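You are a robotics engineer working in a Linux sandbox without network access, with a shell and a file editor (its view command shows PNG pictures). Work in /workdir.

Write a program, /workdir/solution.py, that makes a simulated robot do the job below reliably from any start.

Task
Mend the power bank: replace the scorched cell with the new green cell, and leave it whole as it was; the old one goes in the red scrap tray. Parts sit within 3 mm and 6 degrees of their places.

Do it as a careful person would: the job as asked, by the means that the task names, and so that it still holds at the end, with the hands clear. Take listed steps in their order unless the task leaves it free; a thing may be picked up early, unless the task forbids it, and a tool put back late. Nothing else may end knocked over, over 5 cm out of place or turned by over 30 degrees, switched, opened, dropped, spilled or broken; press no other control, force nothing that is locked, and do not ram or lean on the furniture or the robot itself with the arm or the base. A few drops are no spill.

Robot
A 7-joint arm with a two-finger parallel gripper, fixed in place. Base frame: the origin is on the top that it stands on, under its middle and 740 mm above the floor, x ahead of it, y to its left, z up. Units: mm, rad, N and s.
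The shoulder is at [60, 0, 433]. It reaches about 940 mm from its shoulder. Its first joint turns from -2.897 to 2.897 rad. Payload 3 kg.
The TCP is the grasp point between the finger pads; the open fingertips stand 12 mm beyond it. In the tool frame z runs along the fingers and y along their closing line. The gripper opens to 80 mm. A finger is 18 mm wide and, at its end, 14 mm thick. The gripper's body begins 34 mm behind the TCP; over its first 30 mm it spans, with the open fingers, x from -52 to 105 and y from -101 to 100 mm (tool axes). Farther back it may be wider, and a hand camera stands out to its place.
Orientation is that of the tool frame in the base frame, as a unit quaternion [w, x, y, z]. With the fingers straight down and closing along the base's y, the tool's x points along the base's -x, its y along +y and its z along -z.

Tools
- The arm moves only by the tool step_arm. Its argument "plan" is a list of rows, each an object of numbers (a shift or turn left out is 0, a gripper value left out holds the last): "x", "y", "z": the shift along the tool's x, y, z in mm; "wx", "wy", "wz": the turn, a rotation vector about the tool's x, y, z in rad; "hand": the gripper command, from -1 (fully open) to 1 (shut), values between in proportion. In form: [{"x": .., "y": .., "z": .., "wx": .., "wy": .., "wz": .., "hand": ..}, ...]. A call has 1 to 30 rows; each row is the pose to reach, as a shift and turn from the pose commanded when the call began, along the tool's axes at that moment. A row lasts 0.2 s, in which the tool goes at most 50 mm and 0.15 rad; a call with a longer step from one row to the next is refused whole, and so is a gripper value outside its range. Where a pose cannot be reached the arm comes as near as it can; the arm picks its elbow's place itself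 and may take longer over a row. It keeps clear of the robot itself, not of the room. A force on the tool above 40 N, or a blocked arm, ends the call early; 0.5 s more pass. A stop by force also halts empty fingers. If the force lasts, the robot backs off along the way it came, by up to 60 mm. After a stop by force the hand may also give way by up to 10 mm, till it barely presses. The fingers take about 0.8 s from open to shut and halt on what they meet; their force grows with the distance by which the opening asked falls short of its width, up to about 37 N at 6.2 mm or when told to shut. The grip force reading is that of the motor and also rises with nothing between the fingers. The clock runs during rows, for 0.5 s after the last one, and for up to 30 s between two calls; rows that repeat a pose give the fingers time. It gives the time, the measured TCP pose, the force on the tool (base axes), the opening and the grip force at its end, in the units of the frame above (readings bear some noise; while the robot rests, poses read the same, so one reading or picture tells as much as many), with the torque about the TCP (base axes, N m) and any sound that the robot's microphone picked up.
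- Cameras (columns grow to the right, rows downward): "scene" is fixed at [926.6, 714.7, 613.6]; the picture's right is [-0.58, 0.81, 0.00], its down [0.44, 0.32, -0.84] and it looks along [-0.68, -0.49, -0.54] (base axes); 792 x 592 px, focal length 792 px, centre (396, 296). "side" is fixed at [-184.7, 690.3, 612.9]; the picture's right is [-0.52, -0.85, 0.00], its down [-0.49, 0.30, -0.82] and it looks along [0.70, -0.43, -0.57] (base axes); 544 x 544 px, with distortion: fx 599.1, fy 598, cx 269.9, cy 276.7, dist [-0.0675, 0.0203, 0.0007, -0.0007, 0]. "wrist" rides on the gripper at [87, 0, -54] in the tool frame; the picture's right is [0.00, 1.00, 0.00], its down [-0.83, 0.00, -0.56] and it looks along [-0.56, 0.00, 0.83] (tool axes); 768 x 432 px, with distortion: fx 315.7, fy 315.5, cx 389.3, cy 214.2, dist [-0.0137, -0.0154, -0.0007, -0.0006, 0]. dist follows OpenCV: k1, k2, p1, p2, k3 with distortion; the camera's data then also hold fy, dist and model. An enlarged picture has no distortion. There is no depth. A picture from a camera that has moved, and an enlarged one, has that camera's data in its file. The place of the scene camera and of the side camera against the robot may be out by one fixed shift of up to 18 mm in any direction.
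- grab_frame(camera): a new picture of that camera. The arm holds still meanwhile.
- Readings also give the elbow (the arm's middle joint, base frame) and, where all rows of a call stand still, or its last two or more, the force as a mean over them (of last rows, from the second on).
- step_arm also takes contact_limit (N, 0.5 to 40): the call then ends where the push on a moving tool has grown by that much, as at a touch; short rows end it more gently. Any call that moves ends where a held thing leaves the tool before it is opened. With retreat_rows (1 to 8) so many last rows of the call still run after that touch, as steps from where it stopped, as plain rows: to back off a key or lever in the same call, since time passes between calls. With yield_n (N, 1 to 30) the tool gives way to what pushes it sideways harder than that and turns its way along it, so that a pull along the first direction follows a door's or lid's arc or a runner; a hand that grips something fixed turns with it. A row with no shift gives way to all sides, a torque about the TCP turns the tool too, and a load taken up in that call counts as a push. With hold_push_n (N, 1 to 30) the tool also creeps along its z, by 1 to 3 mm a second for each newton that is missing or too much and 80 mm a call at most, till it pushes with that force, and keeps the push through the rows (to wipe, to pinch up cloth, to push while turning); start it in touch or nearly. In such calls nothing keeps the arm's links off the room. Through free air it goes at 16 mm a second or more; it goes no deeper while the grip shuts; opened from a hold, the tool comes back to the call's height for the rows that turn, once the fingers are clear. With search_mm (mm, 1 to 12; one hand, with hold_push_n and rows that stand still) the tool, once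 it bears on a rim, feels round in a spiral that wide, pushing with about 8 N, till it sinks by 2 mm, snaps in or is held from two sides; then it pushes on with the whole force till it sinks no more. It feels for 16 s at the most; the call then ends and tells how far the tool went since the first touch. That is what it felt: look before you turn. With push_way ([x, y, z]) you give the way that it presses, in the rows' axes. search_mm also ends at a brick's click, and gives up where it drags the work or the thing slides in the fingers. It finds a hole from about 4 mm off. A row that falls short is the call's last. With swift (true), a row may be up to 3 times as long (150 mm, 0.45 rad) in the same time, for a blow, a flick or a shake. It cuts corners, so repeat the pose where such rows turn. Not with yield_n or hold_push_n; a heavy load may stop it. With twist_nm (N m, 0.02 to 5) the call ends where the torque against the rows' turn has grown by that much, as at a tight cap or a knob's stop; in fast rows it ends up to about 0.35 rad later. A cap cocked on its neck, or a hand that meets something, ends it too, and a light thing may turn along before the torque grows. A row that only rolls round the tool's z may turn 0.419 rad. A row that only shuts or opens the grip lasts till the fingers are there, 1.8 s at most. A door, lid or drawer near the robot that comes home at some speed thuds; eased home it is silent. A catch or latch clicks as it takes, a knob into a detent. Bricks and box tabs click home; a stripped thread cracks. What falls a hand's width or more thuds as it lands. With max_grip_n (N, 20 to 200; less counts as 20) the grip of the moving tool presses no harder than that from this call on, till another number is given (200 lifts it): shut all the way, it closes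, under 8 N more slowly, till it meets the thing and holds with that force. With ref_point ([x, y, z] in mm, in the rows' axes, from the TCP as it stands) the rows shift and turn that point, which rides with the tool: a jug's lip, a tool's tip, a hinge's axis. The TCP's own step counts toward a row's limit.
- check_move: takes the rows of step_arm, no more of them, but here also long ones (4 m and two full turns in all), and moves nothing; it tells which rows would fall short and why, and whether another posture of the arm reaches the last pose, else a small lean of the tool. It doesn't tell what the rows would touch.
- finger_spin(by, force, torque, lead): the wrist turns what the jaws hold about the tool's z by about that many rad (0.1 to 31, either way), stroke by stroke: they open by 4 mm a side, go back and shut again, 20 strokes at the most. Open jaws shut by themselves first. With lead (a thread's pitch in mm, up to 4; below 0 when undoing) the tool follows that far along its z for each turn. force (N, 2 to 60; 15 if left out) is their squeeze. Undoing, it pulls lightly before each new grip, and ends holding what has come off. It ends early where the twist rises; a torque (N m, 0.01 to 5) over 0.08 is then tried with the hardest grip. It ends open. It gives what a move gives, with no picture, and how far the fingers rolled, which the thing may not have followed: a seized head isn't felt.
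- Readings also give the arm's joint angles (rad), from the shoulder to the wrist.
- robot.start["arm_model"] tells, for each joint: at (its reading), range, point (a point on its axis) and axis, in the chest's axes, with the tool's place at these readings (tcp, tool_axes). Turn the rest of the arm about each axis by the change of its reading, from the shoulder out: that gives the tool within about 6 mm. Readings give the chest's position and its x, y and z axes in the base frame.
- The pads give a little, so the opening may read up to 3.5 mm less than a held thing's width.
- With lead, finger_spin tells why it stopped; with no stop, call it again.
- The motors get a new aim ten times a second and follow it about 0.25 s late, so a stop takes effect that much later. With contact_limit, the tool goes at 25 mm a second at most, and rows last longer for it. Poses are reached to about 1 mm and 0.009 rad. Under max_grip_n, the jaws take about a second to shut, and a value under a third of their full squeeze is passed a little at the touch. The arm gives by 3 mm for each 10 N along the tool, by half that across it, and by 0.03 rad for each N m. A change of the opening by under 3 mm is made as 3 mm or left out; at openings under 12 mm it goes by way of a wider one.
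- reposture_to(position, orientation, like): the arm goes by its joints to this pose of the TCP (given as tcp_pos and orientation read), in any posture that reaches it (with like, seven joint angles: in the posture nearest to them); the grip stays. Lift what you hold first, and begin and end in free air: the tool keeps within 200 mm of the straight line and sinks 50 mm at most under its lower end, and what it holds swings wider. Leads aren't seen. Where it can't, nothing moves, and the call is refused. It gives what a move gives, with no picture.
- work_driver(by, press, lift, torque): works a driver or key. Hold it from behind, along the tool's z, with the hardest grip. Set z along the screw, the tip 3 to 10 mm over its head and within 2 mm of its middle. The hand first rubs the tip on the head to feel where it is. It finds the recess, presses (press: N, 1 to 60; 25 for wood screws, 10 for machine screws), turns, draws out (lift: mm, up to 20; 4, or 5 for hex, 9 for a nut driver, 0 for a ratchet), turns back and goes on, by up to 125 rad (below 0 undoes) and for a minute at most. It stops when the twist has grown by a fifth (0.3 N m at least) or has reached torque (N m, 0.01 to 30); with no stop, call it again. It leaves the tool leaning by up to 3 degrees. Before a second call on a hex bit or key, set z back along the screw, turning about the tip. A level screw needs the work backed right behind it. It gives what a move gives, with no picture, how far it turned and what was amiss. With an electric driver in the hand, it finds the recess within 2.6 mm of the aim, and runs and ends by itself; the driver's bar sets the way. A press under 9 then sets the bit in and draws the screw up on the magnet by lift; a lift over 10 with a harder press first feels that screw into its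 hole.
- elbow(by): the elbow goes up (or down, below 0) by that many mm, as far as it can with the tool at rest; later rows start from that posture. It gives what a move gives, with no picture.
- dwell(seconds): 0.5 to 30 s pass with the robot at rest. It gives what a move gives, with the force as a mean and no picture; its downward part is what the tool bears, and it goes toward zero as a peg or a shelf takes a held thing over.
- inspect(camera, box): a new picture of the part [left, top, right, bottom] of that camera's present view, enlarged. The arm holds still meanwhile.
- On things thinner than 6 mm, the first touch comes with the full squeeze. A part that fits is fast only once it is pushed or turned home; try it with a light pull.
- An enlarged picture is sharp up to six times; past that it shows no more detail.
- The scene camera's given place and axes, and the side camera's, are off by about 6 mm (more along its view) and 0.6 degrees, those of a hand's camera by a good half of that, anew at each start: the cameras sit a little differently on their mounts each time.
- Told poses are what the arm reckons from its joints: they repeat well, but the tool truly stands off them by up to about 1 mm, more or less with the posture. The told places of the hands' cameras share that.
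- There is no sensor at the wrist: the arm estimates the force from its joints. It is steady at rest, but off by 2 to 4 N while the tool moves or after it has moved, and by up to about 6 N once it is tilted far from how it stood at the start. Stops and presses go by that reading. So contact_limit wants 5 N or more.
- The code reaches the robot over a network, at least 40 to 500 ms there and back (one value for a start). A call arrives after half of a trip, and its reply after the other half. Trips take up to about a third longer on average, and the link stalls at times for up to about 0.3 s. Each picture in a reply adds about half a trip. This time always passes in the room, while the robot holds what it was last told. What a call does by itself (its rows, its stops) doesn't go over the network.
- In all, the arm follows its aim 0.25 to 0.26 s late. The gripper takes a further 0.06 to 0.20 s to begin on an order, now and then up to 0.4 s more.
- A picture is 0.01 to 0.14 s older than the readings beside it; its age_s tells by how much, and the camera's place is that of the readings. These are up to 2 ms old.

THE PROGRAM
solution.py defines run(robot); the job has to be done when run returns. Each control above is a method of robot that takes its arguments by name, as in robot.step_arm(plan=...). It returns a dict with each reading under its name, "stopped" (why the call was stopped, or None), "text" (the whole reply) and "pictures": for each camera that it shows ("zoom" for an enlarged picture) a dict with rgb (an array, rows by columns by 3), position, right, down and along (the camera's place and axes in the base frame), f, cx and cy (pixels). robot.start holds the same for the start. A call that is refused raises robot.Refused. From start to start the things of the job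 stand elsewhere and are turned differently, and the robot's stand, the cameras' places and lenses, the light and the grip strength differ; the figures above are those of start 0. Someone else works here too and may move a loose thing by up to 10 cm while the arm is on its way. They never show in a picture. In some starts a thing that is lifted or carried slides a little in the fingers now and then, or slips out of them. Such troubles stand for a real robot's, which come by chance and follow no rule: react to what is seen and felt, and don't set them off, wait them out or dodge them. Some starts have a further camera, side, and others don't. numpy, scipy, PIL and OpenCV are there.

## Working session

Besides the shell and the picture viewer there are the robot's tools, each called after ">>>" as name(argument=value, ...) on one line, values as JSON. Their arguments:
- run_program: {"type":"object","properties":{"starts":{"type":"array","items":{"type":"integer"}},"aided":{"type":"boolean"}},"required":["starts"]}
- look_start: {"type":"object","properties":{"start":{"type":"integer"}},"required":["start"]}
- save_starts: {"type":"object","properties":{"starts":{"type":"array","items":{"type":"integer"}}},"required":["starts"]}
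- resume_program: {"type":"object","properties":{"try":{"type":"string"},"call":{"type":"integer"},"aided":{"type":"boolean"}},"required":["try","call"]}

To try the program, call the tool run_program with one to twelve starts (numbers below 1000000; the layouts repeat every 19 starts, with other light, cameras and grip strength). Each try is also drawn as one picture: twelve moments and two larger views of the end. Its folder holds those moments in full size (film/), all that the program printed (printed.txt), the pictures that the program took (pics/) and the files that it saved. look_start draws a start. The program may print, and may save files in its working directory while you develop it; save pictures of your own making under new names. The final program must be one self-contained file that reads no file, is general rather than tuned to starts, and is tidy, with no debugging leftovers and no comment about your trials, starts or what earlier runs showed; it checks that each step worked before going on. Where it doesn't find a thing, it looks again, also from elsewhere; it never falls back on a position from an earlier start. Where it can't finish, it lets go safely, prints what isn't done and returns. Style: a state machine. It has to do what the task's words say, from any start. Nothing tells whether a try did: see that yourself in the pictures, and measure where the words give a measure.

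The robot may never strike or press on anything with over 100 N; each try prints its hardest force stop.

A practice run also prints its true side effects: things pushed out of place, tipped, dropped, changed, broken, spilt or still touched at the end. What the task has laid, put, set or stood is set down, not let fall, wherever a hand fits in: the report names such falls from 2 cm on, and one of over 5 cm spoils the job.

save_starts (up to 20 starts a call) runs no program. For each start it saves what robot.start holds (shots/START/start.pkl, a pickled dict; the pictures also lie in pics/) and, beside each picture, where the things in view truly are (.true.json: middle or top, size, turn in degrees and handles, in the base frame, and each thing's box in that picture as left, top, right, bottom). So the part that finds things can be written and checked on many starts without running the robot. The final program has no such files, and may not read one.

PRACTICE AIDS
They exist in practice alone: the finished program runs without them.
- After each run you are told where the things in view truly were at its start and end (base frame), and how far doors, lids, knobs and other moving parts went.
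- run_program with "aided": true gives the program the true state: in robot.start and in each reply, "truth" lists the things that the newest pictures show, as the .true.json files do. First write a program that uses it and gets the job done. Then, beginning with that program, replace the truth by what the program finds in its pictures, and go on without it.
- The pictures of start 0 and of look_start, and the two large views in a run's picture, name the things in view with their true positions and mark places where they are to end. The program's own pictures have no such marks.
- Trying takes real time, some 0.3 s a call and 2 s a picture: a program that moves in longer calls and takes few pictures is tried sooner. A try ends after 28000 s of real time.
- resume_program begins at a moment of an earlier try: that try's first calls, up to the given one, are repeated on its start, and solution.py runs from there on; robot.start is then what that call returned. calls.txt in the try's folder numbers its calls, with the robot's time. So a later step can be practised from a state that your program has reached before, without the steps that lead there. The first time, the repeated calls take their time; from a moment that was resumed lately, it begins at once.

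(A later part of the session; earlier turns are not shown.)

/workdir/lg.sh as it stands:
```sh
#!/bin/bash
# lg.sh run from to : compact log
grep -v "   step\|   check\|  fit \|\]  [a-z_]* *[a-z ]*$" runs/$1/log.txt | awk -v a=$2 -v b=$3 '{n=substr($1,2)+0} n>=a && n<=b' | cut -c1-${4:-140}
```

```bash
cd /workdir; cat src/f_job.py
```

```text
# ------------------------------------------------------------- handling parts

HOVER = 45.0                            # the last look is from this far back
CARRY_HEIGHT = TRAVEL_FLOOR - MAT + 3
LOOSE = [8, 8, 4, 0.05, 0.1, 0.2]       # how unsure a spotted pose is
FALLEN = [8, 8, 8, 0.3, 0.3, 0.2]       # and that of a part that may have fallen
STUDIED = [3, 3, 3, 0.1, 0.1, 0.1]      # and that of one seen from close by
IN_HAND = [4, 1, 4, 0.03, 0.2, 0.03]    # how a part may shift in the fingers


class Handling(Bench):
    """Finding, taking and setting down parts."""

    def __init__(self, arm):
        super().__init__(arm)
        self.misses = []                # the tool poses of grips that have failed

    def freedom(self, part, spread):
        return np.multiply(spread, [1, 1, 1, not self.is_cell(part), 1, 1])

    def surroundings(self, part, pose, margin):
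        border = [margin, margin, 0]
        return pose @ corners(part.low - border, part.high + border)

    def candidates(self, pictures, part, frame, half_size, pitch):
        """Fits of the part to pictures, the best first. It may have fallen on other things."""
        spots = []
        for rise in [0] if part is self.tray else range(0, 61, 12):
            level = self.board.p[2] + MAT + part.middle[2] - part.low[2] + rise
            plan = Plan(pictures, frame, half_size, level, pitch)
            base, limits = (self.board, (380, 240)) if rise < 30 else (self.bank, (110, 80))
            local = base.inverse @ plan.points
            allowed = (np.abs(local[..., :2]) < limits).all(2) & (local[..., 1] > -185)
            if part is self.lid:        # the bare strip along the table's edge looks like it
                allowed &= local[..., 1] < BOARD.high[1]
            spots += [(-score, pose) for score, pose in plan.spot(part.shape, allowed)]
        fits, tried = [], []
        for spot in cheapest_first(spots):
            sight = unit(spot.p - pictures[0].camera.p)
            if all(np.linalg.norm(np.cross(sight, spot.p - other)) > 12 for other in tried):
                tried.append(spot.p)
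                guesses = [spot @ posture @ Pose(-part.middle) for posture in part.postures]
                fits += self.fits_near(pictures, part, guesses)
            if len(tried) == 5 or any(fit.support > 0.8 for fit in fits):
                break
        return sorted(fits, key=lambda fit: -fit.support)

    def fits_near(self, pictures, part, guesses):
        """The plausible fits of a part that may have fallen, from each of the guesses."""
        fits, freedom = [], self.freedom(part, FALLEN)
        for guess in guesses:
            fit = fit_shape(pictures, part.shape, guess, freedom, 8)
            if part is self.lid and not has_lid_face(pictures[0], fit.pose):
                fit = fit_shape(pictures, part.shape, fit.pose @ LID_UNDERSIDE, freedom, 4)
            fits.append(fit)
        return [fit for fit in fits if self.may_be(part, fit.pose, pictures)]

    def may_be(self, part, pose, pictures):
        """Rules out sunken poses, other colours, and cells that look like the part."""
        depth = -clearance(pose @ part.points, placed([BOARD, TABLE], self.board))
        twins = {self.new: self.sound_cells(), self.strap: [self.old.pose]}.get(part, [])
        return (depth < (5 if len(pictures) > 1 else 18)
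                and has_colours(pictures[0], part.shape, pose)
                and (part is not self.lid or has_lid_face(pictures[0], pose))
                and (part is not self.strap or has_strap_face(pictures[0], pose))
                and all(np.linalg.norm(twin.p - pose.p) > 12 for twin in twins))

    def study(self, part, guess):
        """Look closely at where the part should be, if need be from two sides.

        Tells whether it is there or near by.
        """
        arm, distance = self.arm, 130 + part.high[0] + 30 * bool(self.arm.load)
        self.view(guess.p, distance)
        views = [arm.look(self.surroundings(part, guess, 30))]
        fit = fit_shape(views, part.shape, guess, self.freedom(part, LOOSE))
        if not (fit.support > 0.75 and self.levelled(part, fit.pose)
                and self.may_be(part, fit.pose, views)):
            views = [arm.look()]
            aside = heading(arm.aim) - np.sign(polar(arm.aim)[2]) * np.pi / 2
            self.view(guess.p, distance, aside, 0.1)
            views.append(arm.look())
            fits = self.candidates(views, part, flat(*guess.p), (130, 130), 1.5)
            if part is self.lid:        # so deep that a search from above mistakes its level
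                drops = np.arange(0, max((guess @ part.points)[:, 2].min(), 1), 10)
                fits += self.fits_near(views, part, [guess + UP * -drop for drop in drops])
            fit = max(fits, key=lambda fit: fit.support, default=None)
            if fit is None or fit.support < 0.45:
                return False
        pose = self.levelled(part, fit.pose) or fit.pose
        if not self.is_cell(part) and pose.R[:, 0] @ (part.pose or guess).R[:, 0] < 0:
            pose = pose @ HALF_TURN
        part.pose, part.views = (part is self.lid and face_lid(views[0], pose)) or pose, views
        return True

    def overviews(self):
        """Pictures of the whole board from one place after another."""
        for x, y, yaw in [(-120, 0, np.pi / 2), (120, 0, np.pi / 2), (-220, 40, 0),
                          (220, 40, np.pi), (0, 60, -np.pi / 2)]:
            self.view(self.board @ [x, y, MAT], 330, self.board.yaw + yaw)
            yield self.arm.look()

    def find(self, part):
        """Find the part where it was, or else anywhere on and round the board."""
        if part.pose is not None and self.study(part, part.pose):
            return
        for picture in self.overviews():
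            for fit in self.candidates([picture], part, self.board, (380, 240), 2.0)[:1]:
                if fit.support > 0.3 and self.study(part, fit.pose):
                    return
        raise Missing(f"the {part.name} is not to be found")

    def confirm(self, part):
        """Check from where the hand is that the part has stayed, and refine its pose."""
        views = [self.arm.look(self.surroundings(part, part.pose, 12))]
        level = self.levelled(part, part.pose)
        if level:
            fit = fit_shape(views, part.shape, level, [3, 3, 0, 0, 0, 0.1], 4)
        else:
            views += part.views[:2]
            fit = fit_shape(views, part.shape, part.pose, self.freedom(part, STUDIED), 4)
        if fit.support < 0.4:
            part.views = []
            raise Setback(f"the {part.name} is not where it was expected")
        part.pose, part.views = fit.pose, views

    def levelled(self, part, pose):
        """The pose made exact, if the part lies flat on the board or in its place; else None."""
        pose = rolled_up(pose) if self.is_cell(part) else pose
        heights = [MAT - part.low[2]]
        if part.home and span(pose.p, (self.bank @ part.home).p) < 5:
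            heights.append(part.home.p[2])
        for z in self.bank.p[2] + np.array(heights):
            if abs(pose.p[2] - z) < 2.5 and pose.tilt < 0.05:
                return flat(*pose.p[:2], z, pose.yaw)
        return None

    def sight_bank(self):
        """The pose of the open bank, as it looks from where the hand is."""
        fit = fit_shape([self.arm.look(self.bank @ VISE[0].points)], OPEN_BANK, self.bank,
                        [1, 1, 0, 0, 0, 0.015 * (self.arm.load is not self.lid)], 4)
        if fit.support < 0.45 or span(fit.pose.p, self.bank.p) > 2.5:
            self.find_bank()
            raise Setback("the vise was not where it was expected")
        return fit.pose

    def find_bank(self):
        """Find the vise anew, and with it what lies on it."""
        for distance, swing in [(260, 0), (360, np.pi / 2), (360, -np.pi / 2)]:
            self.view(self.bank.p, distance, heading(self.arm.aim) + swing)
            picture = self.arm.look()
            plan = Plan([picture], self.bank, (220, 220), self.bank.p[2] + 20, 2.0)
            near = np.linalg.norm(plan.points - self.bank.p, axis=2) < 115
            for guess in [self.bank] + [pose for _, pose in plan.spot(VISE, near)]:
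                yaw = self.bank.yaw + wrap(guess.yaw - self.bank.yaw, np.pi)
                fit = fit_shape([picture], OPEN_BANK, flat(*guess.p[:2], self.bank.p[2], yaw),
                                [8, 8, 0, 0, 0, 0.2], 10)
                if fit.support > 0.75:
                    for part in (self.lid, self.strap, self.old, self.new):
                        if part.pose is not None and self.over_bank(part):
                            part.pose = fit.pose @ self.bank.inverse @ part.pose
                    self.bank = fit.pose
                    return

    def measure_hold(self):
        """See how the part sits in the fingers; an unclear picture changes nothing."""
        arm, part = self.arm, self.arm.load
        guess = arm.pose @ arm.hold
        picture = arm.look(self.surroundings(part, guess, 5))
        lengthwise = abs(arm.hold.R[0, 0]) > 0.5
        spread = self.freedom(part, IN_HAND if lengthwise else [1, 4, 4, 0, 0.03, 0.03])
        fit = fit_shape([picture], part.shape, guess, spread, 4)
        for pitch in (0, 0.25, -0.25):
            if fit.support < 0.65:
                swung = arm.pose @ turn(y=pitch) @ arm.hold
                other = fit_shape([picture], part.shape, swung, spread, 10)
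                if other.support > fit.support + 0.15:
                    fit = other
        if fit.support > 0.4:
            hold = arm.pose.inverse @ fit.pose
            arm.hold = rolled_up(hold, -UP) if self.is_cell(part) else hold

    def grasp_pose(self, part, grip):
        pose = rolled_up(part.pose) if self.is_cell(part) else part.pose
        return pose @ grip.pose @ Pose(-self.arm.offset)

    def approach(self, part, grips):
        """Go to just above the part, for the best grip that is free and in reach."""
        arm, boxes, options = self.arm, self.obstacles(part), []
        for grip in grips:
            grasp = self.grasp_pose(part, grip)
            if grasp.tilt < STEEP_ENOUGH:
                continue
            hover = grasp @ Pose([0, 0, -HOVER])
            hover += UP * max(TRAVEL_FLOOR + 2 - headroom(hover, arm.width), 0)
            tools = [pose @ Pose(arm.offset) for pose in [hover] + leg(hover, grasp, 8, 1)]
            gap = self.room_for_hand(tools, grip.opening, boxes)
            closing = np.concatenate([tools[-1] @ both_fingers(opening)
                                      for opening in np.linspace(grip.width + 2, grip.opening, 4)])
            if gap is not None and (gap > -8 if self.over_bank(part)
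                                    else gap > 0.5 and clearance(closing, boxes) > 0):
                near = [miss for miss in self.misses if np.linalg.norm(miss.p - grasp.p) < 50]
                alike = [miss for miss in near if np.linalg.norm(miss.p - grasp.p) < 7
                         and abs(miss.R[:, 1] @ grasp.R[:, 1]) > 0.95]
                risk = max(4 - gap, 0) * (1 + len(near)) + 3 * len(alike)
                reversal = bool(part.grip) and not same_way(grip, part.grip)
                effort = 2 * strain(grasp) + 0.9 * reversal + 0.1 * abs(polar(grasp)[2])
                options.append((grip.cost + risk + effort, (grip, hover, grasp)))
        for grip, hover, grasp in cheapest_first(options):
            way = self.route(hover, grasp)
            if way:
                arm.follow(*way)
                return grip
        raise Obstructed(f"there is no way to grip the {part.name}")

    def grasp(self, part, grip):
        """From above the part: go down round it and shut the fingers."""
        arm, grasp = self.arm, self.grasp_pose(part, grip)
        self.misses.append(grasp)
        part.views = []
        arm.jaws(grip.opening)
        back = grasp @ Pose([0, 0, (grip.pose.inverse @ part.points)[:, 2].min() - FINGERTIP - 4])
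        arm.follow(back)
        if not arm.feel(grasp.p - back.p, 7, 3):
            arm.settle(grasp, (1.5, 0.6, 0.5))
        elif np.linalg.norm(arm.pose.p - grasp.p) < 2:
            arm.step([arm.pose + UP * 0.6])
        else:
            self.blocked.append(Box(part.pose, part.low, part.high))
            raise Obstructed(f"the fingers met something on the way to the {part.name}")
        arm.jaws(0)
        if abs(arm.width - grip.width) > 2:
            arm.jaws(grip.opening)
            raise Setback(f"the fingers missed the {part.name}")
        self.misses.pop()
        part.width = arm.width
        arm.load, arm.hold = part, Pose(arm.offset) @ grip.pose.inverse
        arm.snapped = False
        arm.follow(arm.pose)

    def lift(self, height):
        """Draw the held part straight up, out of its catch if it has one."""
        self.arm.step([self.arm.aim + UP * z for z in np.arange(1, 9) * 1.5])
        self.arm.follow(self.arm.aim + UP * (height - 12))
        self.measure_hold()

    def take(self, part):
        """Pick up a part that has just been found."""
        grip = self.approach(part, part.grips)
        self.confirm(part)
        lowest = (part.pose @ part.points)[:, 2].min()
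        self.grasp(part, grip)
        self.lift(max(TRAVEL_FLOOR + 3 - lowest, 18))

    def carry(self, pose, height, *then):
        """Bring the held part to so high over the pose. Tells whether there is a way."""
        tool = pose @ self.arm.hold.inverse
        way = self.route(tool + UP * height, tool, *then)
        if way:
            self.arm.follow(*way)
            self.measure_hold()
        return bool(way)

    def set_down(self, pose, opening):
        """From above the pose: lower the held part till it bears, and let go."""
        arm, part = self.arm, self.arm.load
        tool = pose @ arm.hold.inverse
        arm.follow(tool.at_height(arm.aim.p[2]))
        if not arm.feel(UP * (tool.p[2] + 6 - arm.aim.p[2]), 7, 5):
            arm.feel(-UP * 14, 5)
        if arm.pose.p[2] > tool.p[2] + 7:
            self.blocked.append(Box(pose, part.low, part.high))
            arm.follow(tool + UP * (CARRY_HEIGHT + 15))
            raise Obstructed(f"something is in the way of the {part.name}")
        self.let_go(opening)

    def let_go(self, opening):
        arm = self.arm
        arm.step([arm.pose + UP * 0.3])
        arm.release(opening)
        arm.follow(arm.aim @ Pose([0, 0, -HOVER]))

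    def park(self):
        """Set the held part down on a free place of the board."""
        part = self.arm.load
        for posture, lying in self.set_down_postures(part):
            tried = []
            for pose, regrasp in self.free_places(part, posture, lying):
                if len(tried) == 25 or any(
                        span(pose.p, other.p) <= 35 and angle_between(pose, other) <= 0.1
                        for other in tried):
                    continue
                if self.carry(pose, CARRY_HEIGHT, regrasp):
< truncated lines 296-312 >
CALIBRATION_VIEWS = [                   # wrist turn, pitch, sidestep, distance
    (-1.7, 0.5, 80, 190), (-0.9, 0.0, -80, 170), (0.0, 0.5, -100, 170), (0.0, -0.1, 90, 170),
    (1.0, 0.3, 0, 150), (1.8, 0.0, 60, 170), (1.8, 0.55, -70, 200)]
LID_CLEAR = 33.0                        # so high over its place a part is clear of the bank
STRAP_CLEAR = 19.0
NUDGES = [(0, 0), (0.5, 0.6), (-0.5, -0.6), (0, 0), (0.7, -0.5), (-0.7, 0.5),
          (0, 1.2), (0, -1.2), (1.5, 0), (-1.5, 0)]


class Job(Handling):
    """The state machine. Each state does one step and names the next one."""

    STEPS = {
        "survey": "finding the power bank",
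        "calibrate": "measuring the power bank",
        "take_stock": "finding the new cell and the scrap tray",
        "remove_lid": "taking off the lid",
        "read_bay": "telling which cell is scorched",
        "remove_strap": "taking off the strap",
        "scrap_old_cell": "putting the scorched cell in the scrap tray",
        "insert_new_cell": "putting in the new cell",
        "fit_strap": "putting the strap back",
        "fit_lid": "putting the lid back",
        "final_check": "checking the result",
    }
    TRIES = 14                          # for each step
    SEARCHES = 5                        # vain ones, in all

    def __init__(self, robot):
        super().__init__(Arm(robot))
        self.robot = robot
        self.troubles = (Setback, robot.Refused, ValueError)    # the last from a degenerate fit

    def run(self):
        state, tries, searches = "survey", Counter(), 0
        while state != "done" and tries[state] < self.TRIES and searches < self.SEARCHES:
            tries[state] += 1
            try:
                state = getattr(self, state)()
            except self.troubles as trouble:
                print(f"While {self.STEPS[state]}: {trouble}.")
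                searches += isinstance(trouble, Missing)
                self.back_off()
                if isinstance(trouble, Obstructed):
                    self.look_round()
        self.withdraw()
        if state == "done":
            print("The power bank is mended and the scorched cell is in the scrap tray.")
        else:
            names = list(self.STEPS)
            print("Not done:", "; ".join(self.STEPS[name] for name in names[names.index(state):]))

    def back_off(self):
        """After a setback: rise clear of everything, keeping what is held."""
        arm = self.arm
        lowest = (arm.pose @ self.hand_points())[:, 2].min()
        with suppress(*self.troubles):
            if lowest < 70:
                drawn_back = arm.pose @ Pose([0, 0, -min(70 - lowest, 25)])
                arm.follow(drawn_back + UP * max(45 - lowest, 0))
        with suppress(*self.troubles):
            self.unwind()

    def look_round(self):
        """Find anew the things that lie loose on the board."""
        for part in (self.lid, self.strap, self.new, self.tray):
            if part is not self.arm.load and part.pose is not None and not self.over_bank(part):
                with suppress(*self.troubles):
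                    self.find(part)

    def withdraw(self):
        """Set down whatever is still held, and take the hand away."""
        arm = self.arm
        for _ in range(3):
            with suppress(*self.troubles):
                if arm.load:
                    self.park()
                break
            self.back_off()
        with suppress(*self.troubles):
            if arm.load:
                arm.feel(-UP * arm.pose.p[2], 7, 5)
                self.let_go(min(arm.width + 10, WIDE_OPEN))
            arm.follow(arm.aim.at_height(max(arm.aim.p[2], 220)))

    # The states, in their order.

    def survey(self):
        """Find the closed bank and which way it points."""
        arm = self.arm
        arm.jaws(WIDE_OPEN)
        for rough in self.sightings():
            self.view(rough.p, 250, polar(rough)[1], 0.45)
            picture = arm.look().balance()
            for guess in spot_closed_bank(picture)[:1]:
                picture = arm.look(self.surroundings(self.lid, guess, 20))
                fit = fit_shape([picture], LID, guess, [10, 10, 5, 0, 0, 0.2], 12)
                lid = face_lid(picture, fit.pose)
                if fit.support > 0.5 and lid:
                    self.board = self.bank = lid @ LID_HOME.inverse
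                    self.lid.pose = lid
                    return "calibrate"
        raise Missing("no power bank is in sight")

    def sightings(self):
        """Rough places of the lid: from the fixed cameras, then from a sweep of the hand's."""
        for name in ("scene", "side"):
            if name in self.robot.start["pictures"]:
                data = self.robot.grab_frame(camera=name)["pictures"][name]
                yield from spot_closed_bank(Picture(data, Eye()).balance())[:1]
        for bearing in np.radians([30, -30, 80, -80]):
            target = flat(*SHOULDER[:2], 0, bearing) @ [450, 0, 0]
            self.view(target, 480, bearing, 0.45)
            yield from spot_closed_bank(self.arm.look().balance())[:1]

    def calibrate(self):
        """Fit the hand camera's error and the bank's pose to views from all round."""
        pictures, bearing = [], polar(self.bank)[1]
        for twist, pitch, sidestep, distance in CALIBRATION_VIEWS:
            yaw = bearing + np.pi / 4 + twist
            target = (self.bank @ LID_HOME).p + turn(z=yaw) @ [0, sidestep, 0]
            self.view(target, distance, yaw, pitch)
            pictures.append(self.arm.look(self.bank @ corners((-85, -50, MAT), (85, 50, 50))))
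        fit = Fit(self.bank, 0)
        for shape, reach in [(CLOSED_BANK[2:3], 22), (CLOSED_BANK, 6), (CLOSED_BANK, 2)]:
            fit = fit_shape(pictures, shape, fit.pose,
                            [8, 8, 6, 0, 0, 0.05, 5, 5, 5, 0.01, 0.01, 0.01], reach)
        if fit.support < 0.4:
            self.arm.eye.error = Pose()
            self.find_bank()
            raise Setback("the views of the bank don't agree")
        self.board = self.bank = fit.pose
        for part in (self.lid, self.strap):
            part.pose = self.bank @ part.home
        return "take_stock"

    def take_stock(self):
        """Make sure of the new cell and the tray before the bank is opened."""
        for picture in self.overviews():
            for part in (self.new, self.tray):
                if part.pose is None:
                    fits = self.candidates([picture], part, self.board, (380, 240), 2.0)
                    if fits and fits[0].support > 0.5:
                        part.pose = fits[0].pose
            if self.new.pose is not None and self.tray.pose is not None:
                return "remove_lid"
        for part in (self.new, self.tray):
            self.find(part)
        return "remove_lid"

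    def remove_lid(self):
        self.remove(self.lid, LID_CLEAR)
        return "read_bay"

    def read_bay(self):
        """The scorched cell is the one that is not green."""
        self.view(self.bank @ [5, 0, 45], 170)
        bank = self.sight_bank()
        picture = self.arm.look(bank @ VISE[0].points)
        wrapper = box_points((-18, -6, 7), (0, 6, 7), 1.5)
        green = [picture.colour_at("green", bank @ seat @ wrapper).mean() for seat in SEATS]
        if abs(green[0] - green[1]) < 0.15:
            raise Setback("the cells look alike")
        self.old.home = self.new.home = SEATS[int(np.argmin(green))]
        for part in (self.old, self.strap):
            part.pose, part.views = self.bank @ part.home, [picture]
        return "remove_strap"

    def remove_strap(self):
        self.remove(self.strap, STRAP_CLEAR)
        return "scrap_old_cell"

    def remove(self, part, height):
        """Pull a part off the bank and park it."""
        if not self.arm.load:
            if not part.views:
                self.find(part)
            if self.is_home(part):
                self.pull_off(part, height)
            else:
                self.find_bank()
                self.find(part)
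                if self.is_home(part):
                    raise Setback("the vise has been moved")
                if not self.over_bank(part):
                    return
                self.take(part)
        self.park()
        self.confirm(part)

    def pull_off(self, part, height):
        """Lift the lid or strap out of its catch, noting just where it sat."""
        arm = self.arm
        part.grip = self.approach(part, [grip for grip in part.grips if grip.cost == 0])
        self.confirm(part)
        self.grasp(part, part.grip)
        self.measure_hold()
        arm.offset[1] = arm.hold.p[1]
        seated = arm.pose @ arm.hold
        seated = seated @ Pose([(seated.inverse @ part.pose).p[0] / 2, 0, 0])
        self.lift(height)
        home = self.sight_bank().inverse @ seated
        if np.linalg.norm(home.p - part.home.p) < 2.5 and home.tilt < 0.025:
            part.home = home

    def scrap_old_cell(self):
        arm, old = self.arm, self.old
        self.find(self.tray)
        if not arm.load:
            if not old.views:
                if self.tray_is_filled():
                    return "final_check" if self.is_home(self.lid) else "insert_new_cell"
                self.find(old)
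            if self.is_home(old):
                self.draw_old_cell()
            else:
                self.take(old)
        middle = self.tray.pose @ [0, 0, TRAY_FLOOR + CELL_RADIUS]
        poses = sorted((flat(*middle, self.tray.pose.yaw + yaw) for yaw in (0, np.pi)),
                       key=lambda pose: abs(polar(pose @ arm.hold.inverse)[2] - polar(arm.aim)[2]))
        pose = next((pose for pose in poses if self.carry(pose, 34)), None)
        if pose is None:
            raise Setback("the scrap tray is out of reach")
        self.confirm(self.tray)
        if span(self.tray.pose.p, middle) > 6:
            raise Setback("the scrap tray has been moved")
        self.set_down(pose, old.width + 9)
        return "scrap_old_cell"

    def tray_is_filled(self):
        """Whether the picture just taken of the tray shows a cell on its floor."""
        tray, picture = self.tray.pose, self.tray.views[0]
        height = tray.p[2] + TRAY_FLOOR + CELL_RADIUS
        plan = Plan([picture], flat(*tray.p, tray.yaw), (54, 32), height, 1.0)
        inside = (np.abs(tray.inverse @ plan.points)[..., :2] < [46, 24]).all(2)
        for contrast, guess in plan.spot(SCRAP, inside):
            fit = fit_shape([picture], SCRAP, guess @ Pose([-5, 0, 0]), [8, 8, 4, 0, 0.1, 0.2], 8)
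            if contrast > 0.33 and abs(fit.pose.p[2] - height) < 10:
                self.old.pose = fit.pose
                return True
        return False

    def draw_old_cell(self):
        """Take the scorched cell out of its seat, after feeling how deep it lies."""
        arm, old = self.arm, self.old
        old.pose = self.bank @ old.home
        grip = self.approach(old, bay_grips(old.home))
        self.new.grip = next(other for other in self.new.grips if same_way(other, grip))
        old.pose = self.sight_bank() @ old.home
        touch = self.grasp_pose(old, grip) @ Pose([0, 0, -BAY_DEPTH - CELL_RADIUS])
        arm.jaws(0)
        arm.follow(touch @ Pose([0, 0, -6]))
        if arm.feel(touch.R[:, 2] * 12, 5, 1.0):
            arm.offset[2] -= np.clip((touch.inverse @ arm.pose).p[2], -3, 3)
        arm.follow(touch @ Pose([0, 0, -7]))
        self.grasp(old, grip)
        self.lift(22)

    def insert_new_cell(self):
        arm, new = self.arm, self.new
        if not arm.load:
            self.find(new)
            if self.is_home(new, 8) and self.cells_match():
                return "fit_strap"
            self.take(new)
        seat = new.home @ lean(new.home)
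        if not (self.fits_bay() and self.carry(self.bank @ seat, 26) and self.fits_bay()):
            self.park()
            raise Setback("the new cell has to be gripped anew")
        tool = self.sight_bank() @ seat @ arm.hold.inverse
        too_deep = max(FINGERTIP + arm.offset[2] - arm.hold.p[2] - BAY_DEPTH, 0)
        arm.follow(tool + UP * 16)
        arm.feel(-UP * (16 - too_deep), 5)
        self.let_go(BAY_OPENING)
        return "insert_new_cell"

    def cells_match(self):
        """Whether the new cell lies as the sound one does, seen from aslant."""
        new = self.new
        self.view(new.pose.p, 130, pitch=0.0)
        picture = self.arm.look(self.bank @ corners((-25, -32, 35), (55, 32, 55)))
        ends = np.array([[-30, 0, 0], [30, 0, 0]])
        errors = {}
        for seat in SEATS:
            fit = fit_shape([picture], new.shape, self.bank @ seat, [3, 3, 3, 0, 0.1, 0.1], 5)
            errors[seat] = fit.pose @ ends - (self.bank @ seat) @ ends
            if fit.support < 0.5:
                return False
        return np.linalg.norm(np.subtract(*errors.values()), axis=1).max() < 2.5

    def fits_bay(self):
        """Whether the cell is so held that the fingers pass the clips and the post."""
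        hold = self.arm.hold
        return abs(hold.R[0, 0]) > 0.992 and abs(hold.inverse.p[0] - BAY_GRIP_X) < 7

    def fit_strap(self):
        self.refit(self.strap, STRAP_CLEAR, 11)
        return "fit_lid"

    def fit_lid(self):
        self.refit(self.lid, LID_CLEAR, 22)
        return "final_check"

    def refit(self, part, height, free):
        """Put a part back and press it till it snaps.

        It is brought to `height` over its place, and meets nothing down to `free` over it.
        """
        arm = self.arm
        if not arm.load:
            self.find(part)
            if not self.is_home(part):
                self.take(part)
        if arm.load:
            if arm.hold.R[2, 2] > -0.97 or not self.carry(self.bank @ part.home, height):
                self.park()
                raise Setback(f"the {part.name} has to be gripped anew")
            bank = self.sight_bank()
            for nudge in NUDGES:
                tool = bank @ Pose([*nudge, 0]) @ part.home @ arm.hold.inverse
                arm.follow(tool + UP * free)
                arm.feel(-UP * (free + 4), 7)
                if arm.pose.p[2] < tool.p[2] + 3:
                    break
                arm.follow(arm.pose.at_height(tool.p[2] + free))
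                self.measure_hold()
            else:
                raise Setback(f"the {part.name} catches on the way down")
            arm.feel(-UP * 15, 24, 1.0)
            self.let_go(part.width + 12)
            self.confirm(part)
        if not arm.snapped:
            self.press_home(part)
        self.find(part)
        if not self.is_home(part, 2.5):
            raise Setback(f"the {part.name} is not in its place")

    def final_check(self):
        self.find(self.tray)
        if not self.tray_is_filled():
            self.old.views = []
            return "scrap_old_cell"
        self.find(self.lid)
        return "done" if self.is_home(self.lid) else "fit_lid"


def run(robot):
    Job(robot).run()
```

```bash
cd /workdir; ./lg.sh 052_start33 199 290 170 | head -70; grep -n "  fit " runs/052_start33/log.txt | awk '{n=substr($1,index($1,"[")+1)+0} n>=199 && n<=260' | cut -c1-200 | head -40
```

```text
[199]   found lid [176.09, -26.74, 33.1, 0.0, 0.0, 0.69]
[201]   grip [-38.     0.   -10.     3.14   0.     0.  ] [58.6  74.    0.76]
[211]    TRUTH {'power bank lid': ([203.0, 198.0, 57.0], 91.0, 0)}
[211]   hold [39.43 -0.11 -8.92] [ -0.24  -0.03 179.75]
[214]    TRUTH {'power bank lid': ([231.0, 375.0, 83.0], 90.0, 0)}
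[214]   hold [38.89 -0.23 -9.2 ] [  0.54   0.04 179.67]
[214]   carry -> True [0.23, 0.18, 63.26, 0.11, 0.03, -0.08]
[218]    TRUTH {'power bank lid': ([230.0, 364.0, 186.0], 90.0, 29)}
[221]    TRUTH {'power bank lid': ([251.0, 373.0, 285.0], 180.0, 28)}
[224]    TRUTH {'power bank lid': ([231.0, 355.0, 285.0], 90.0, 29)}
[224] SETBACK the vise was not where it was expected
[224] FIT_LID
[227]    TRUTH {'power bank lid': ([231.0, 375.0, 82.0], 90.0, 1)}
[227]   hold [38.97 -0.39 -9.04] [  0.58   0.05 179.87]
[227]   carry -> True [0.23, 0.18, 63.26, 0.11, 0.03, -0.08]
[231]    TRUTH {'power bank lid': ([230.0, 364.0, 186.0], 90.0, 29)}
[234]    TRUTH {'power bank lid': ([251.0, 374.0, 285.0], 180.0, 29)}
[237]    TRUTH {'power bank lid': ([230.0, 354.0, 284.0], 90.0, 28)}
[237] SETBACK the vise was not where it was expected
[237] FIT_LID
[240]    TRUTH {'power bank lid': ([230.0, 375.0, 83.0], 90.0, 1)}
[240]   hold [38.79 -0.12 -8.8 ] [  0.69   0.2  179.94]
[240]   carry -> True [0.23, 0.18, 63.26, 0.11, 0.03, -0.08]
[244]    TRUTH {'power bank lid': ([230.0, 364.0, 185.0], 90.0, 29)}
[247]    TRUTH {'power bank lid': ([251.0, 373.0, 284.0], 180.0, 28)}
[250]    TRUTH {'power bank lid': ([230.0, 355.0, 285.0], 90.0, 28)}
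[250] SETBACK the vise was not where it was expected
[250] FIT_LID
[253]    TRUTH {'power bank lid': ([230.0, 375.0, 83.0], 90.0, 1)}
[253]   hold [38.94 -0.08 -9.18] [   0.37    0.25 -179.93]
[253]   carry -> True [0.23, 0.18, 63.26, 0.11, 0.03, -0.08]
[257]    TRUTH {'power bank lid': ([230.0, 364.0, 185.0], 90.0, 28)}
[260]    TRUTH {'power bank lid': ([250.0, 374.0, 284.0], 180.0, 28)}
[263]    TRUTH {'power bank lid': ([231.0, 355.0, 284.0], 90.0, 28)}
[263] SETBACK the vise was not where it was expected
[263] FIT_LID
[266]    TRUTH {'power bank lid': ([231.0, 375.0, 82.0], 90.0, 1)}
[266]   hold [38.56  0.3  -8.82] [  -0.35    0.04 -179.86]
[266]   carry -> True [0.23, 0.18, 63.26, 0.11, 0.03, -0.08]
[270]    TRUTH {'power bank lid': ([230.0, 364.0, 184.0], 90.0, 28)}
[273]    TRUTH {'power bank lid': ([250.0, 373.0, 284.0], 180.0, 28)}
[276]    TRUTH {'power bank lid': ([230.0, 355.0, 284.0], 90.0, 29)}
[276] SETBACK the vise was not where it was expected
[276] FIT_LID
[279]    TRUTH {'power bank lid': ([230.0, 375.0, 83.0], 90.0, 0)}
[279]   hold [38.5  -0.01 -8.67] [   0.18    0.22 -179.8 ]
[279]   carry -> True [0.23, 0.18, 63.26, 0.11, 0.03, -0.08]
[283]    TRUTH {'power bank lid': ([230.0, 365.0, 185.0], 90.0, 28)}
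[286]    TRUTH {'power bank lid': ([250.0, 374.0, 284.0], 180.0, 28)}
[289]    TRUTH {'power bank lid': ([230.0, 354.0, 284.0], 90.0, 28)}
[289] SETBACK the vise was not where it was expected
[289] FIT_LID
334:[199]   fit white [196, 199] [176.09, -26.74, 34.12, -0.5, -0.12, -179.31] sup 1.00
335:[199]   fit white [196, 199] [176.09, -26.74, 34.12, -0.5, -0.12, -179.31] sup 1.00
336:[199]   fit white [196, 199] [176.09, -26.74, 34.12, -0.5, -0.13, -179.31] sup 1.00
337:[199]   fit white [196, 199] [176.23, -22.68, 28.25, 23.19, -0.21, -179.41] sup 0.42
338:[199]   fit white [196, 199] [176.09, -26.74, 34.12, -0.51, -0.13, -179.31] sup 1.00
339:[199]   fit white [196, 199] [170.44, 23.87, 31.45, 0.76, -7.71, 3.55] sup 0.02
346:[202]   fit white [202] [175.3, -27.28, 33.1, 0.0, 0.0, 0.39] sup 0.97
358:[211]   fit white [211] [177.05, -27.09, 70.9, 0.24, -0.19, 0.76] sup 0.89
364:[214]   fit white [214] [0.53, 0.38, 96.85, -0.38, 0.37, -0.05] sup 0.77
368:[215]   fit not blue [215] [0.41, 0.33, 0.0, 0.0, 0.0, -0.03] sup 0.00
372:[218]   fit not blue [218] [0.41, 0.33, 0.0, 0.0, 0.0, -0.03] sup 0.00
375:[221]   fit not blue [221] [0.41, 0.33, 0.0, 0.0, 0.0, -0.03] sup 0.00
378:[224]   fit not blue [224] [0.41, 0.33, 0.0, 0.0, 0.0, -0.03] sup 0.00
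387:[227]   fit white [227] [0.8, 0.97, 95.85, 0.15, 0.29, -0.09] sup 0.78
391:[228]   fit not blue [228] [0.41, 0.33, 0.0, 0.0, 0.0, -0.03] sup 0.00
395:[231]   fit not blue [231] [0.41, 0.33, 0.0, 0.0, 0.0, -0.03] sup 0.00
398:[234]   fit not blue [234] [0.41, 0.33, 0.0, 0.0, 0.0, -0.03] sup 0.00
401:[237]   fit not blue [237] [0.41, 0.33, 0.0, 0.0, 0.0, -0.03] sup 0.00
410:[240]   fit white [240] [0.05, 0.2, 96.53, 0.04, -0.04, 0.0] sup 0.82
414:[241]   fit not blue [241] [0.41, 0.33, 0.0, 0.0, 0.0, -0.03] sup 0.00
418:[244]   fit not blue [244] [0.41, 0.33, 0.0, 0.0, 0.0, -0.03] sup 0.00
421:[247]   fit not blue [247] [0.41, 0.33, 0.0, 0.0, 0.0, -0.03] sup 0.00
424:[250]   fit not blue [250] [0.41, 0.33, 0.0, 0.0, 0.0, -0.03] sup 0.00
433:[253]   fit white [253] [0.09, 0.29, 96.81, 0.2, 0.01, -0.14] sup 0.71
437:[254]   fit not blue [254] [0.41, 0.33, 0.0, 0.0, 0.0, -0.03] sup 0.00
441:[257]   fit not blue [257] [0.41, 0.33, 0.0, 0.0, 0.0, -0.03] sup 0.00
444:[260]   fit not blue [260] [0.41, 0.33, 0.0, 0.0, 0.0, -0.03] sup 0.00
```

```bash
cd /workdir; cat dev.py; cat devtail.py
```

```text
import pickle,sys,glob,json
from scipy.optimize import least_squares
exec(''.join(open(f).read() for f in sorted(glob.glob('/workdir/src/[a-y]_*.py'))))
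np.set_printoptions(suppress=True,precision=3,linewidth=160)
EYE=Eye(); EYE.gain=np.array([.9136,1,1.105]); EYE.error=Pose.of([-1.008,2.18,-2.19,.0001,.0068,-.0058])
def load(f,eye=EYE):
    r=pickle.load(open(f,'rb')); d=dict(list(r['pictures'].values())[0])
    if 'dist' in d:
        K=np.array([[d['f'],0,d['cx']],[0,d['fy'],d['cy']],[0,0,1]]);K2=K.copy();K2[1,1]=d['f']
        d['rgb']=cv2.undistort(d['rgb'],K,np.array(d['dist']),None,K2)
    p=Picture(d,eye); p.ext=r.get('ext'); return p
def draw(p,shape,pose,im=None,sc=1):
    if im is None: im=cv2.resize(np.clip(p.raw,0,255).astype(np.uint8)[:,:,::-1],None,fx=sc,fy=sc,interpolation=cv2.INTER_CUBIC).copy()
    for e in find_edges(p,shape,pose,1.5):
        uv=p.project(pose@e.points); err=((uv-e.pixels)*e.normals).sum(1)/e.scale
        for u,f,er in zip(uv,e.found,err):
            cv2.circle(im,tuple(int(round((x+.5)*sc-.5)) for x in u),1,(0,255,0) if f and abs(er)<.3 else (0,255,255) if f and abs(er)<.6 else (255,0,255),-1)
    return im
def sheet(ims,cols,out='/workdir/tmp/m.png',sc=1):
    ims=[cv2.resize(i,None,fx=sc,fy=sc,interpolation=cv2.INTER_AREA) for i in ims]
    H=max(i.shape[0] for i in ims);W=max(i.shape[1] for i in ims);rows=-(-len(ims)//cols)
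    a=np.zeros((H*rows,W*cols,3),np.uint8)
    for k,i in enumerate(ims): a[k//cols*H:k//cols*H+i.shape[0],k%cols*W:k%cols*W+i.shape[1]]=i if i.ndim==3 else i[...,None]
    cv2.imwrite(out,a)
def shapefit(pics,make,par,pose,freedom,it=4,reach=(3,2,1,1)):
    """fit shape parameters + pose"""
    par=np.array(par,float); p0=par.copy(); free=np.flatnonzero(freedom)
    for w in reach:
        sh=make(par); E=[e for p in pics for e in find_edges(p,sh,pose,w)]
        # attach each edge point to its solid's support function
        def res(v):
            six=np.zeros(6); six[free]=v[:len(free)]; P=pose@Pose.of(six); s=make(v[len(free):]); out=[]
            for e,k in zip(E,K):
                uv=e.picture.project(P@s[k].points)
                out.append((((uv@e.normals.T).max(0)-(e.pixels*e.normals).sum(1))/e.scale)[e.found])
            return np.r_[np.concatenate(out),(v[len(free):]-p0)*.05]
        K=[sh.index(s) for p in pics for s,_,_ in outline(p,sh,pose)]
        s=least_squares(res,np.r_[np.zeros(len(free)),par],loss='cauchy',f_scale=w/5,diff_step=None,x_scale='jac',max_nfev=15)
        six=np.zeros(6); six[free]=s.x[:len(free)]; pose=pose@Pose.of(six); par=s.x[len(free):]
    return par,pose,np.median(np.abs(s.fun))
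def runpic(run,n,err=None,gain=None):
    d=(glob.glob(f'/workdir/runs/{run}/')+glob.glob(f'/workdir/runs/{run}*/'))[0]
    fits,screens=pickle.load(open(d+'fits.pkl','rb'))
    eye=Eye(); eye.error=Pose.of(fits[-1][5]); eye.gain=fits[-1][6]
    f=sorted(glob.glob(d+'pics/*_zoom.png'),key=lambda f:int(f.split('/')[-1].split('_')[0]))[sorted(screens).index(n)-len(screens)]; data=json.load(open(f[:-4]+'.json')); data['rgb']=cv2.imread(f)[:,:,::-1]
    scr=[(Solid(p),Pose.of(q)) for p,q in screens[n]]
    p=Picture(data,eye,scr); p.n=n; p.fits=[f for f in fits if f[0][0]==n]; return p
def showfits(run,ns,cols=3,sc=.66):
    ims=[]
    for n in ns:
        p=runpic(run,n); p.screens=p.screens[:2]
        if p.fits:
            f=max(p.fits,key=lambda f:f[4]); im=draw(p,[Solid(*a) for a in f[1]],Pose.of(f[2]))
        else: im=np.clip(p.raw,0,255).astype(np.uint8)[:,:,::-1].copy()
        cv2.putText(im,str(n),(5,25),0,.9,(0,255,255),2); ims.append(im)
    sheet(ims,cols,sc=sc)


# ---- dev instrumentation (not part of the final program)
import warnings; warnings.simplefilter("ignore", UserWarning)
import functools, pickle, traceback, time as _time
np.set_printoptions(suppress=True, precision=2, linewidth=200)
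_log = open("log.txt", "w"); _n = [0]; _job = [None]
def L(*a):
    print(f"[{_n[0]}]", *a, file=_log, flush=True)
def _six(p):
    j = _job[0]
    if j is not None and j.board is not None: p = j.board.inverse @ p
    return np.r_[p.p, np.degrees(Rotation.from_matrix(p.R).as_euler("xyz"))].round(2).tolist()
DROPS = {}; HAZARD = 0.05; SALT = 0; STOP_AFTER = None
_dropped = Counter(); _rng = [None]
def _drop_row(k):
    part = _job[0].arm.load
    if part is None or "contact_limit" in k or "hand" in k["plan"][0] or len(k["plan"]) < 2: return None
    if _dropped[part.name] >= DROPS.get(part.name, 0): return None
    moved = np.linalg.norm(np.diff([[0, 0, 0]] + [[q["x"], q["y"], q["z"]] for q in k["plan"]], axis=0), axis=1)
    for row, d in enumerate(moved):
        if d > 5 and _rng[0].random() < HAZARD * d / 20:
            _dropped[part.name] += 1
            return row
class _Robot:
    def __init__(s, r): s.r = r; s.start = r.start; s.Refused = r.Refused
    def __getattr__(s, name):
        f = getattr(s.r, name)
        def call(**k):
            _n[0] += 1
            row = _drop_row(k) if name == "step_arm" else None
            if row is None: r = f(**k)
            else:
                arm = _job[0].arm; plan = [dict(q) for q in k["plan"][:row + 3]]
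                plan += [dict(plan[-1]) for _ in range(row + 3 - len(plan))]
                for q in plan[row:]: q["hand"] = float(1 - 2 * min(arm.width + 20, 80) / 80)
                f(plan=plan)
                if arm.load.name == "lid": f(plan=[{"z": -20.0}, {"z": -40.0}])
                r = dict(f(plan=[{"hand": 1.0}])); r["stopped"] = "injected"
                L("DROP", arm.load.name, "row", row, "of", len(k["plan"]))
            if name == "step_arm":
                extra = [x[:150] for x in r["text"].split("\n") if not x.startswith(("time_s", "tcp_pos", "orientation", "contact_force", "torque", "grip_w", "grasp_f", "joint a", "elbow", "chest", "joints allow", "mean f", "stops so"))]
                L("   step", len(k["plan"]), {a: b for a, b in k.items() if a != "plan"} or "", "t", r["time_s"], r["tcp_pos"], "F", r["contact_force"], "T", r["torque"], "w", r["grip_width"], extra or "", "Q", r["text"].split("joint angles: ")[1].split("\n")[0], "E", r["text"].split("elbow: ")[1].split("\n")[0], "S %.2f" % strain(_job[0].arm.aim))
            elif name == "check_move" and "short" in r["text"]: L("   check", r["text"][:150])
            tr = {t["name"]: (t.get("centre"), t["yaw"], t.get("tilt")) for t in r.get("truth") or [] if t["name"] not in ("blue job board", "power bank leaflet", "red scrap tray")}
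            if name == "inspect":
                new = {a: b for a, b in tr.items() if _seen.get(a) != b}; _seen.update(tr)
                if new: L("   TRUTH", new)
            return r
        return call
_fit = fit_shape
def fit_shape(pictures, shape, guess, freedom, reach=6.0):
    f = _fit(pictures, shape, guess, freedom, reach)
    L("  fit", shape[0].colour, [getattr(p, "n", 0) for p in pictures], _six(f.pose), "sup %.2f" % f.support)
    _fits.append(([getattr(p, "n", 0) for p in pictures], [(s.points, s.colour, s.faint) for s in shape], f.pose.six, guess.six, f.support, pictures[0].eye.error.six, pictures[0].eye.gain))
    return f
_seen = {}; _fits = []; _screens = {}
_look = Arm.look
def _look2(self, points=None):
    p = _look(self, points); p.n = _n[0]
    _screens[p.n] = [(s.points, q.six) for s, q in p.screens]
    return p
Arm.look = _look2
def _trace(cls, name):
    f = getattr(cls, name)
    @functools.wraps(f)
    def g(self, *a, **k):
        L(name.upper() if name in Job.STEPS else " " + name, *[x.name for x in a if isinstance(x, Part)])
        try: r = f(self, *a, **k)
        except Setback as e:
            if name in Job.STEPS: L("SETBACK", e)
            raise
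        except Exception:
            if name in Job.STEPS: L("EXCEPTION", traceback.format_exc())
            raise
        if name == "measure_hold": L("  hold", self.arm.hold.p.round(2), np.degrees(Rotation.from_matrix((self.arm.hold @ HAND_DOWN).R).as_euler("xyz")))
        if name == "calibrate": L("  cal", self.arm.eye.error.six * [1, 1, 1, 1e3, 1e3, 1e3], self.bank.p, np.degrees(self.bank.yaw), self.arm.eye.gain)
        if name == "draw_old_cell": L("  offset", self.arm.offset, "side", self.old.home.p[1])
        if name == "pull_off": L("  home", a[0].home.six.round(3))
        if name in ("tray_is_filled", "cells_match"): L("  " + name + " ->", r)
        if name == "approach": L("  grip", r.pose.six.round(2), np.round(r[1:], 2))
        if name == "find": L("  found", a[0].name, _six(a[0].pose))
        if name == "carry": L("  carry ->", r, _six(a[0]))
        return r
    setattr(cls, name, g)
for _k in list(Job.STEPS) + ["measure_hold", "draw_old_cell", "approach", "grasp", "take", "park", "find", "confirm", "sight_bank", "pull_off", "tray_is_filled", "cells_match", "set_down", "back_off", "find_bank", "press_home", "study", "carry", "unwind", "look_round"]:
    if hasattr(Job, _k): _trace(Job, _k)
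FLIP = False
_park = Job.park
def _park2(self):
    arm = self.arm
    if FLIP and arm.load is self.lid and not _dropped["flip"]:
        _dropped["flip"] = 1; g = _rng[0]
        shift = self.bank.R @ [g.uniform(0, 40), g.uniform(20, 30) * (1 if g.random() < 0.75 else -1), 0]
        arm.follow(arm.aim.at_height(max(arm.aim.p[2], 86))); arm.follow(arm.aim + shift); L("DROP lid flip", shift)
        arm.release(80); arm.follow(arm.aim + UP * 60)
        raise Setback("the lid has left the fingers")
    return _park(self)
Job.park = _park2
def run(robot):
    j = _job[0] = Job(_Robot(robot))
    _rng[0] = np.random.default_rng([SALT, int(robot.start["pictures"]["wrist"]["rgb"].sum())])
    try: j.run()
    except Exception: L(traceback.format_exc()); print(traceback.format_exc()[-600:])
    pickle.dump((_fits, _screens), open("fits.pkl", "wb"))
```

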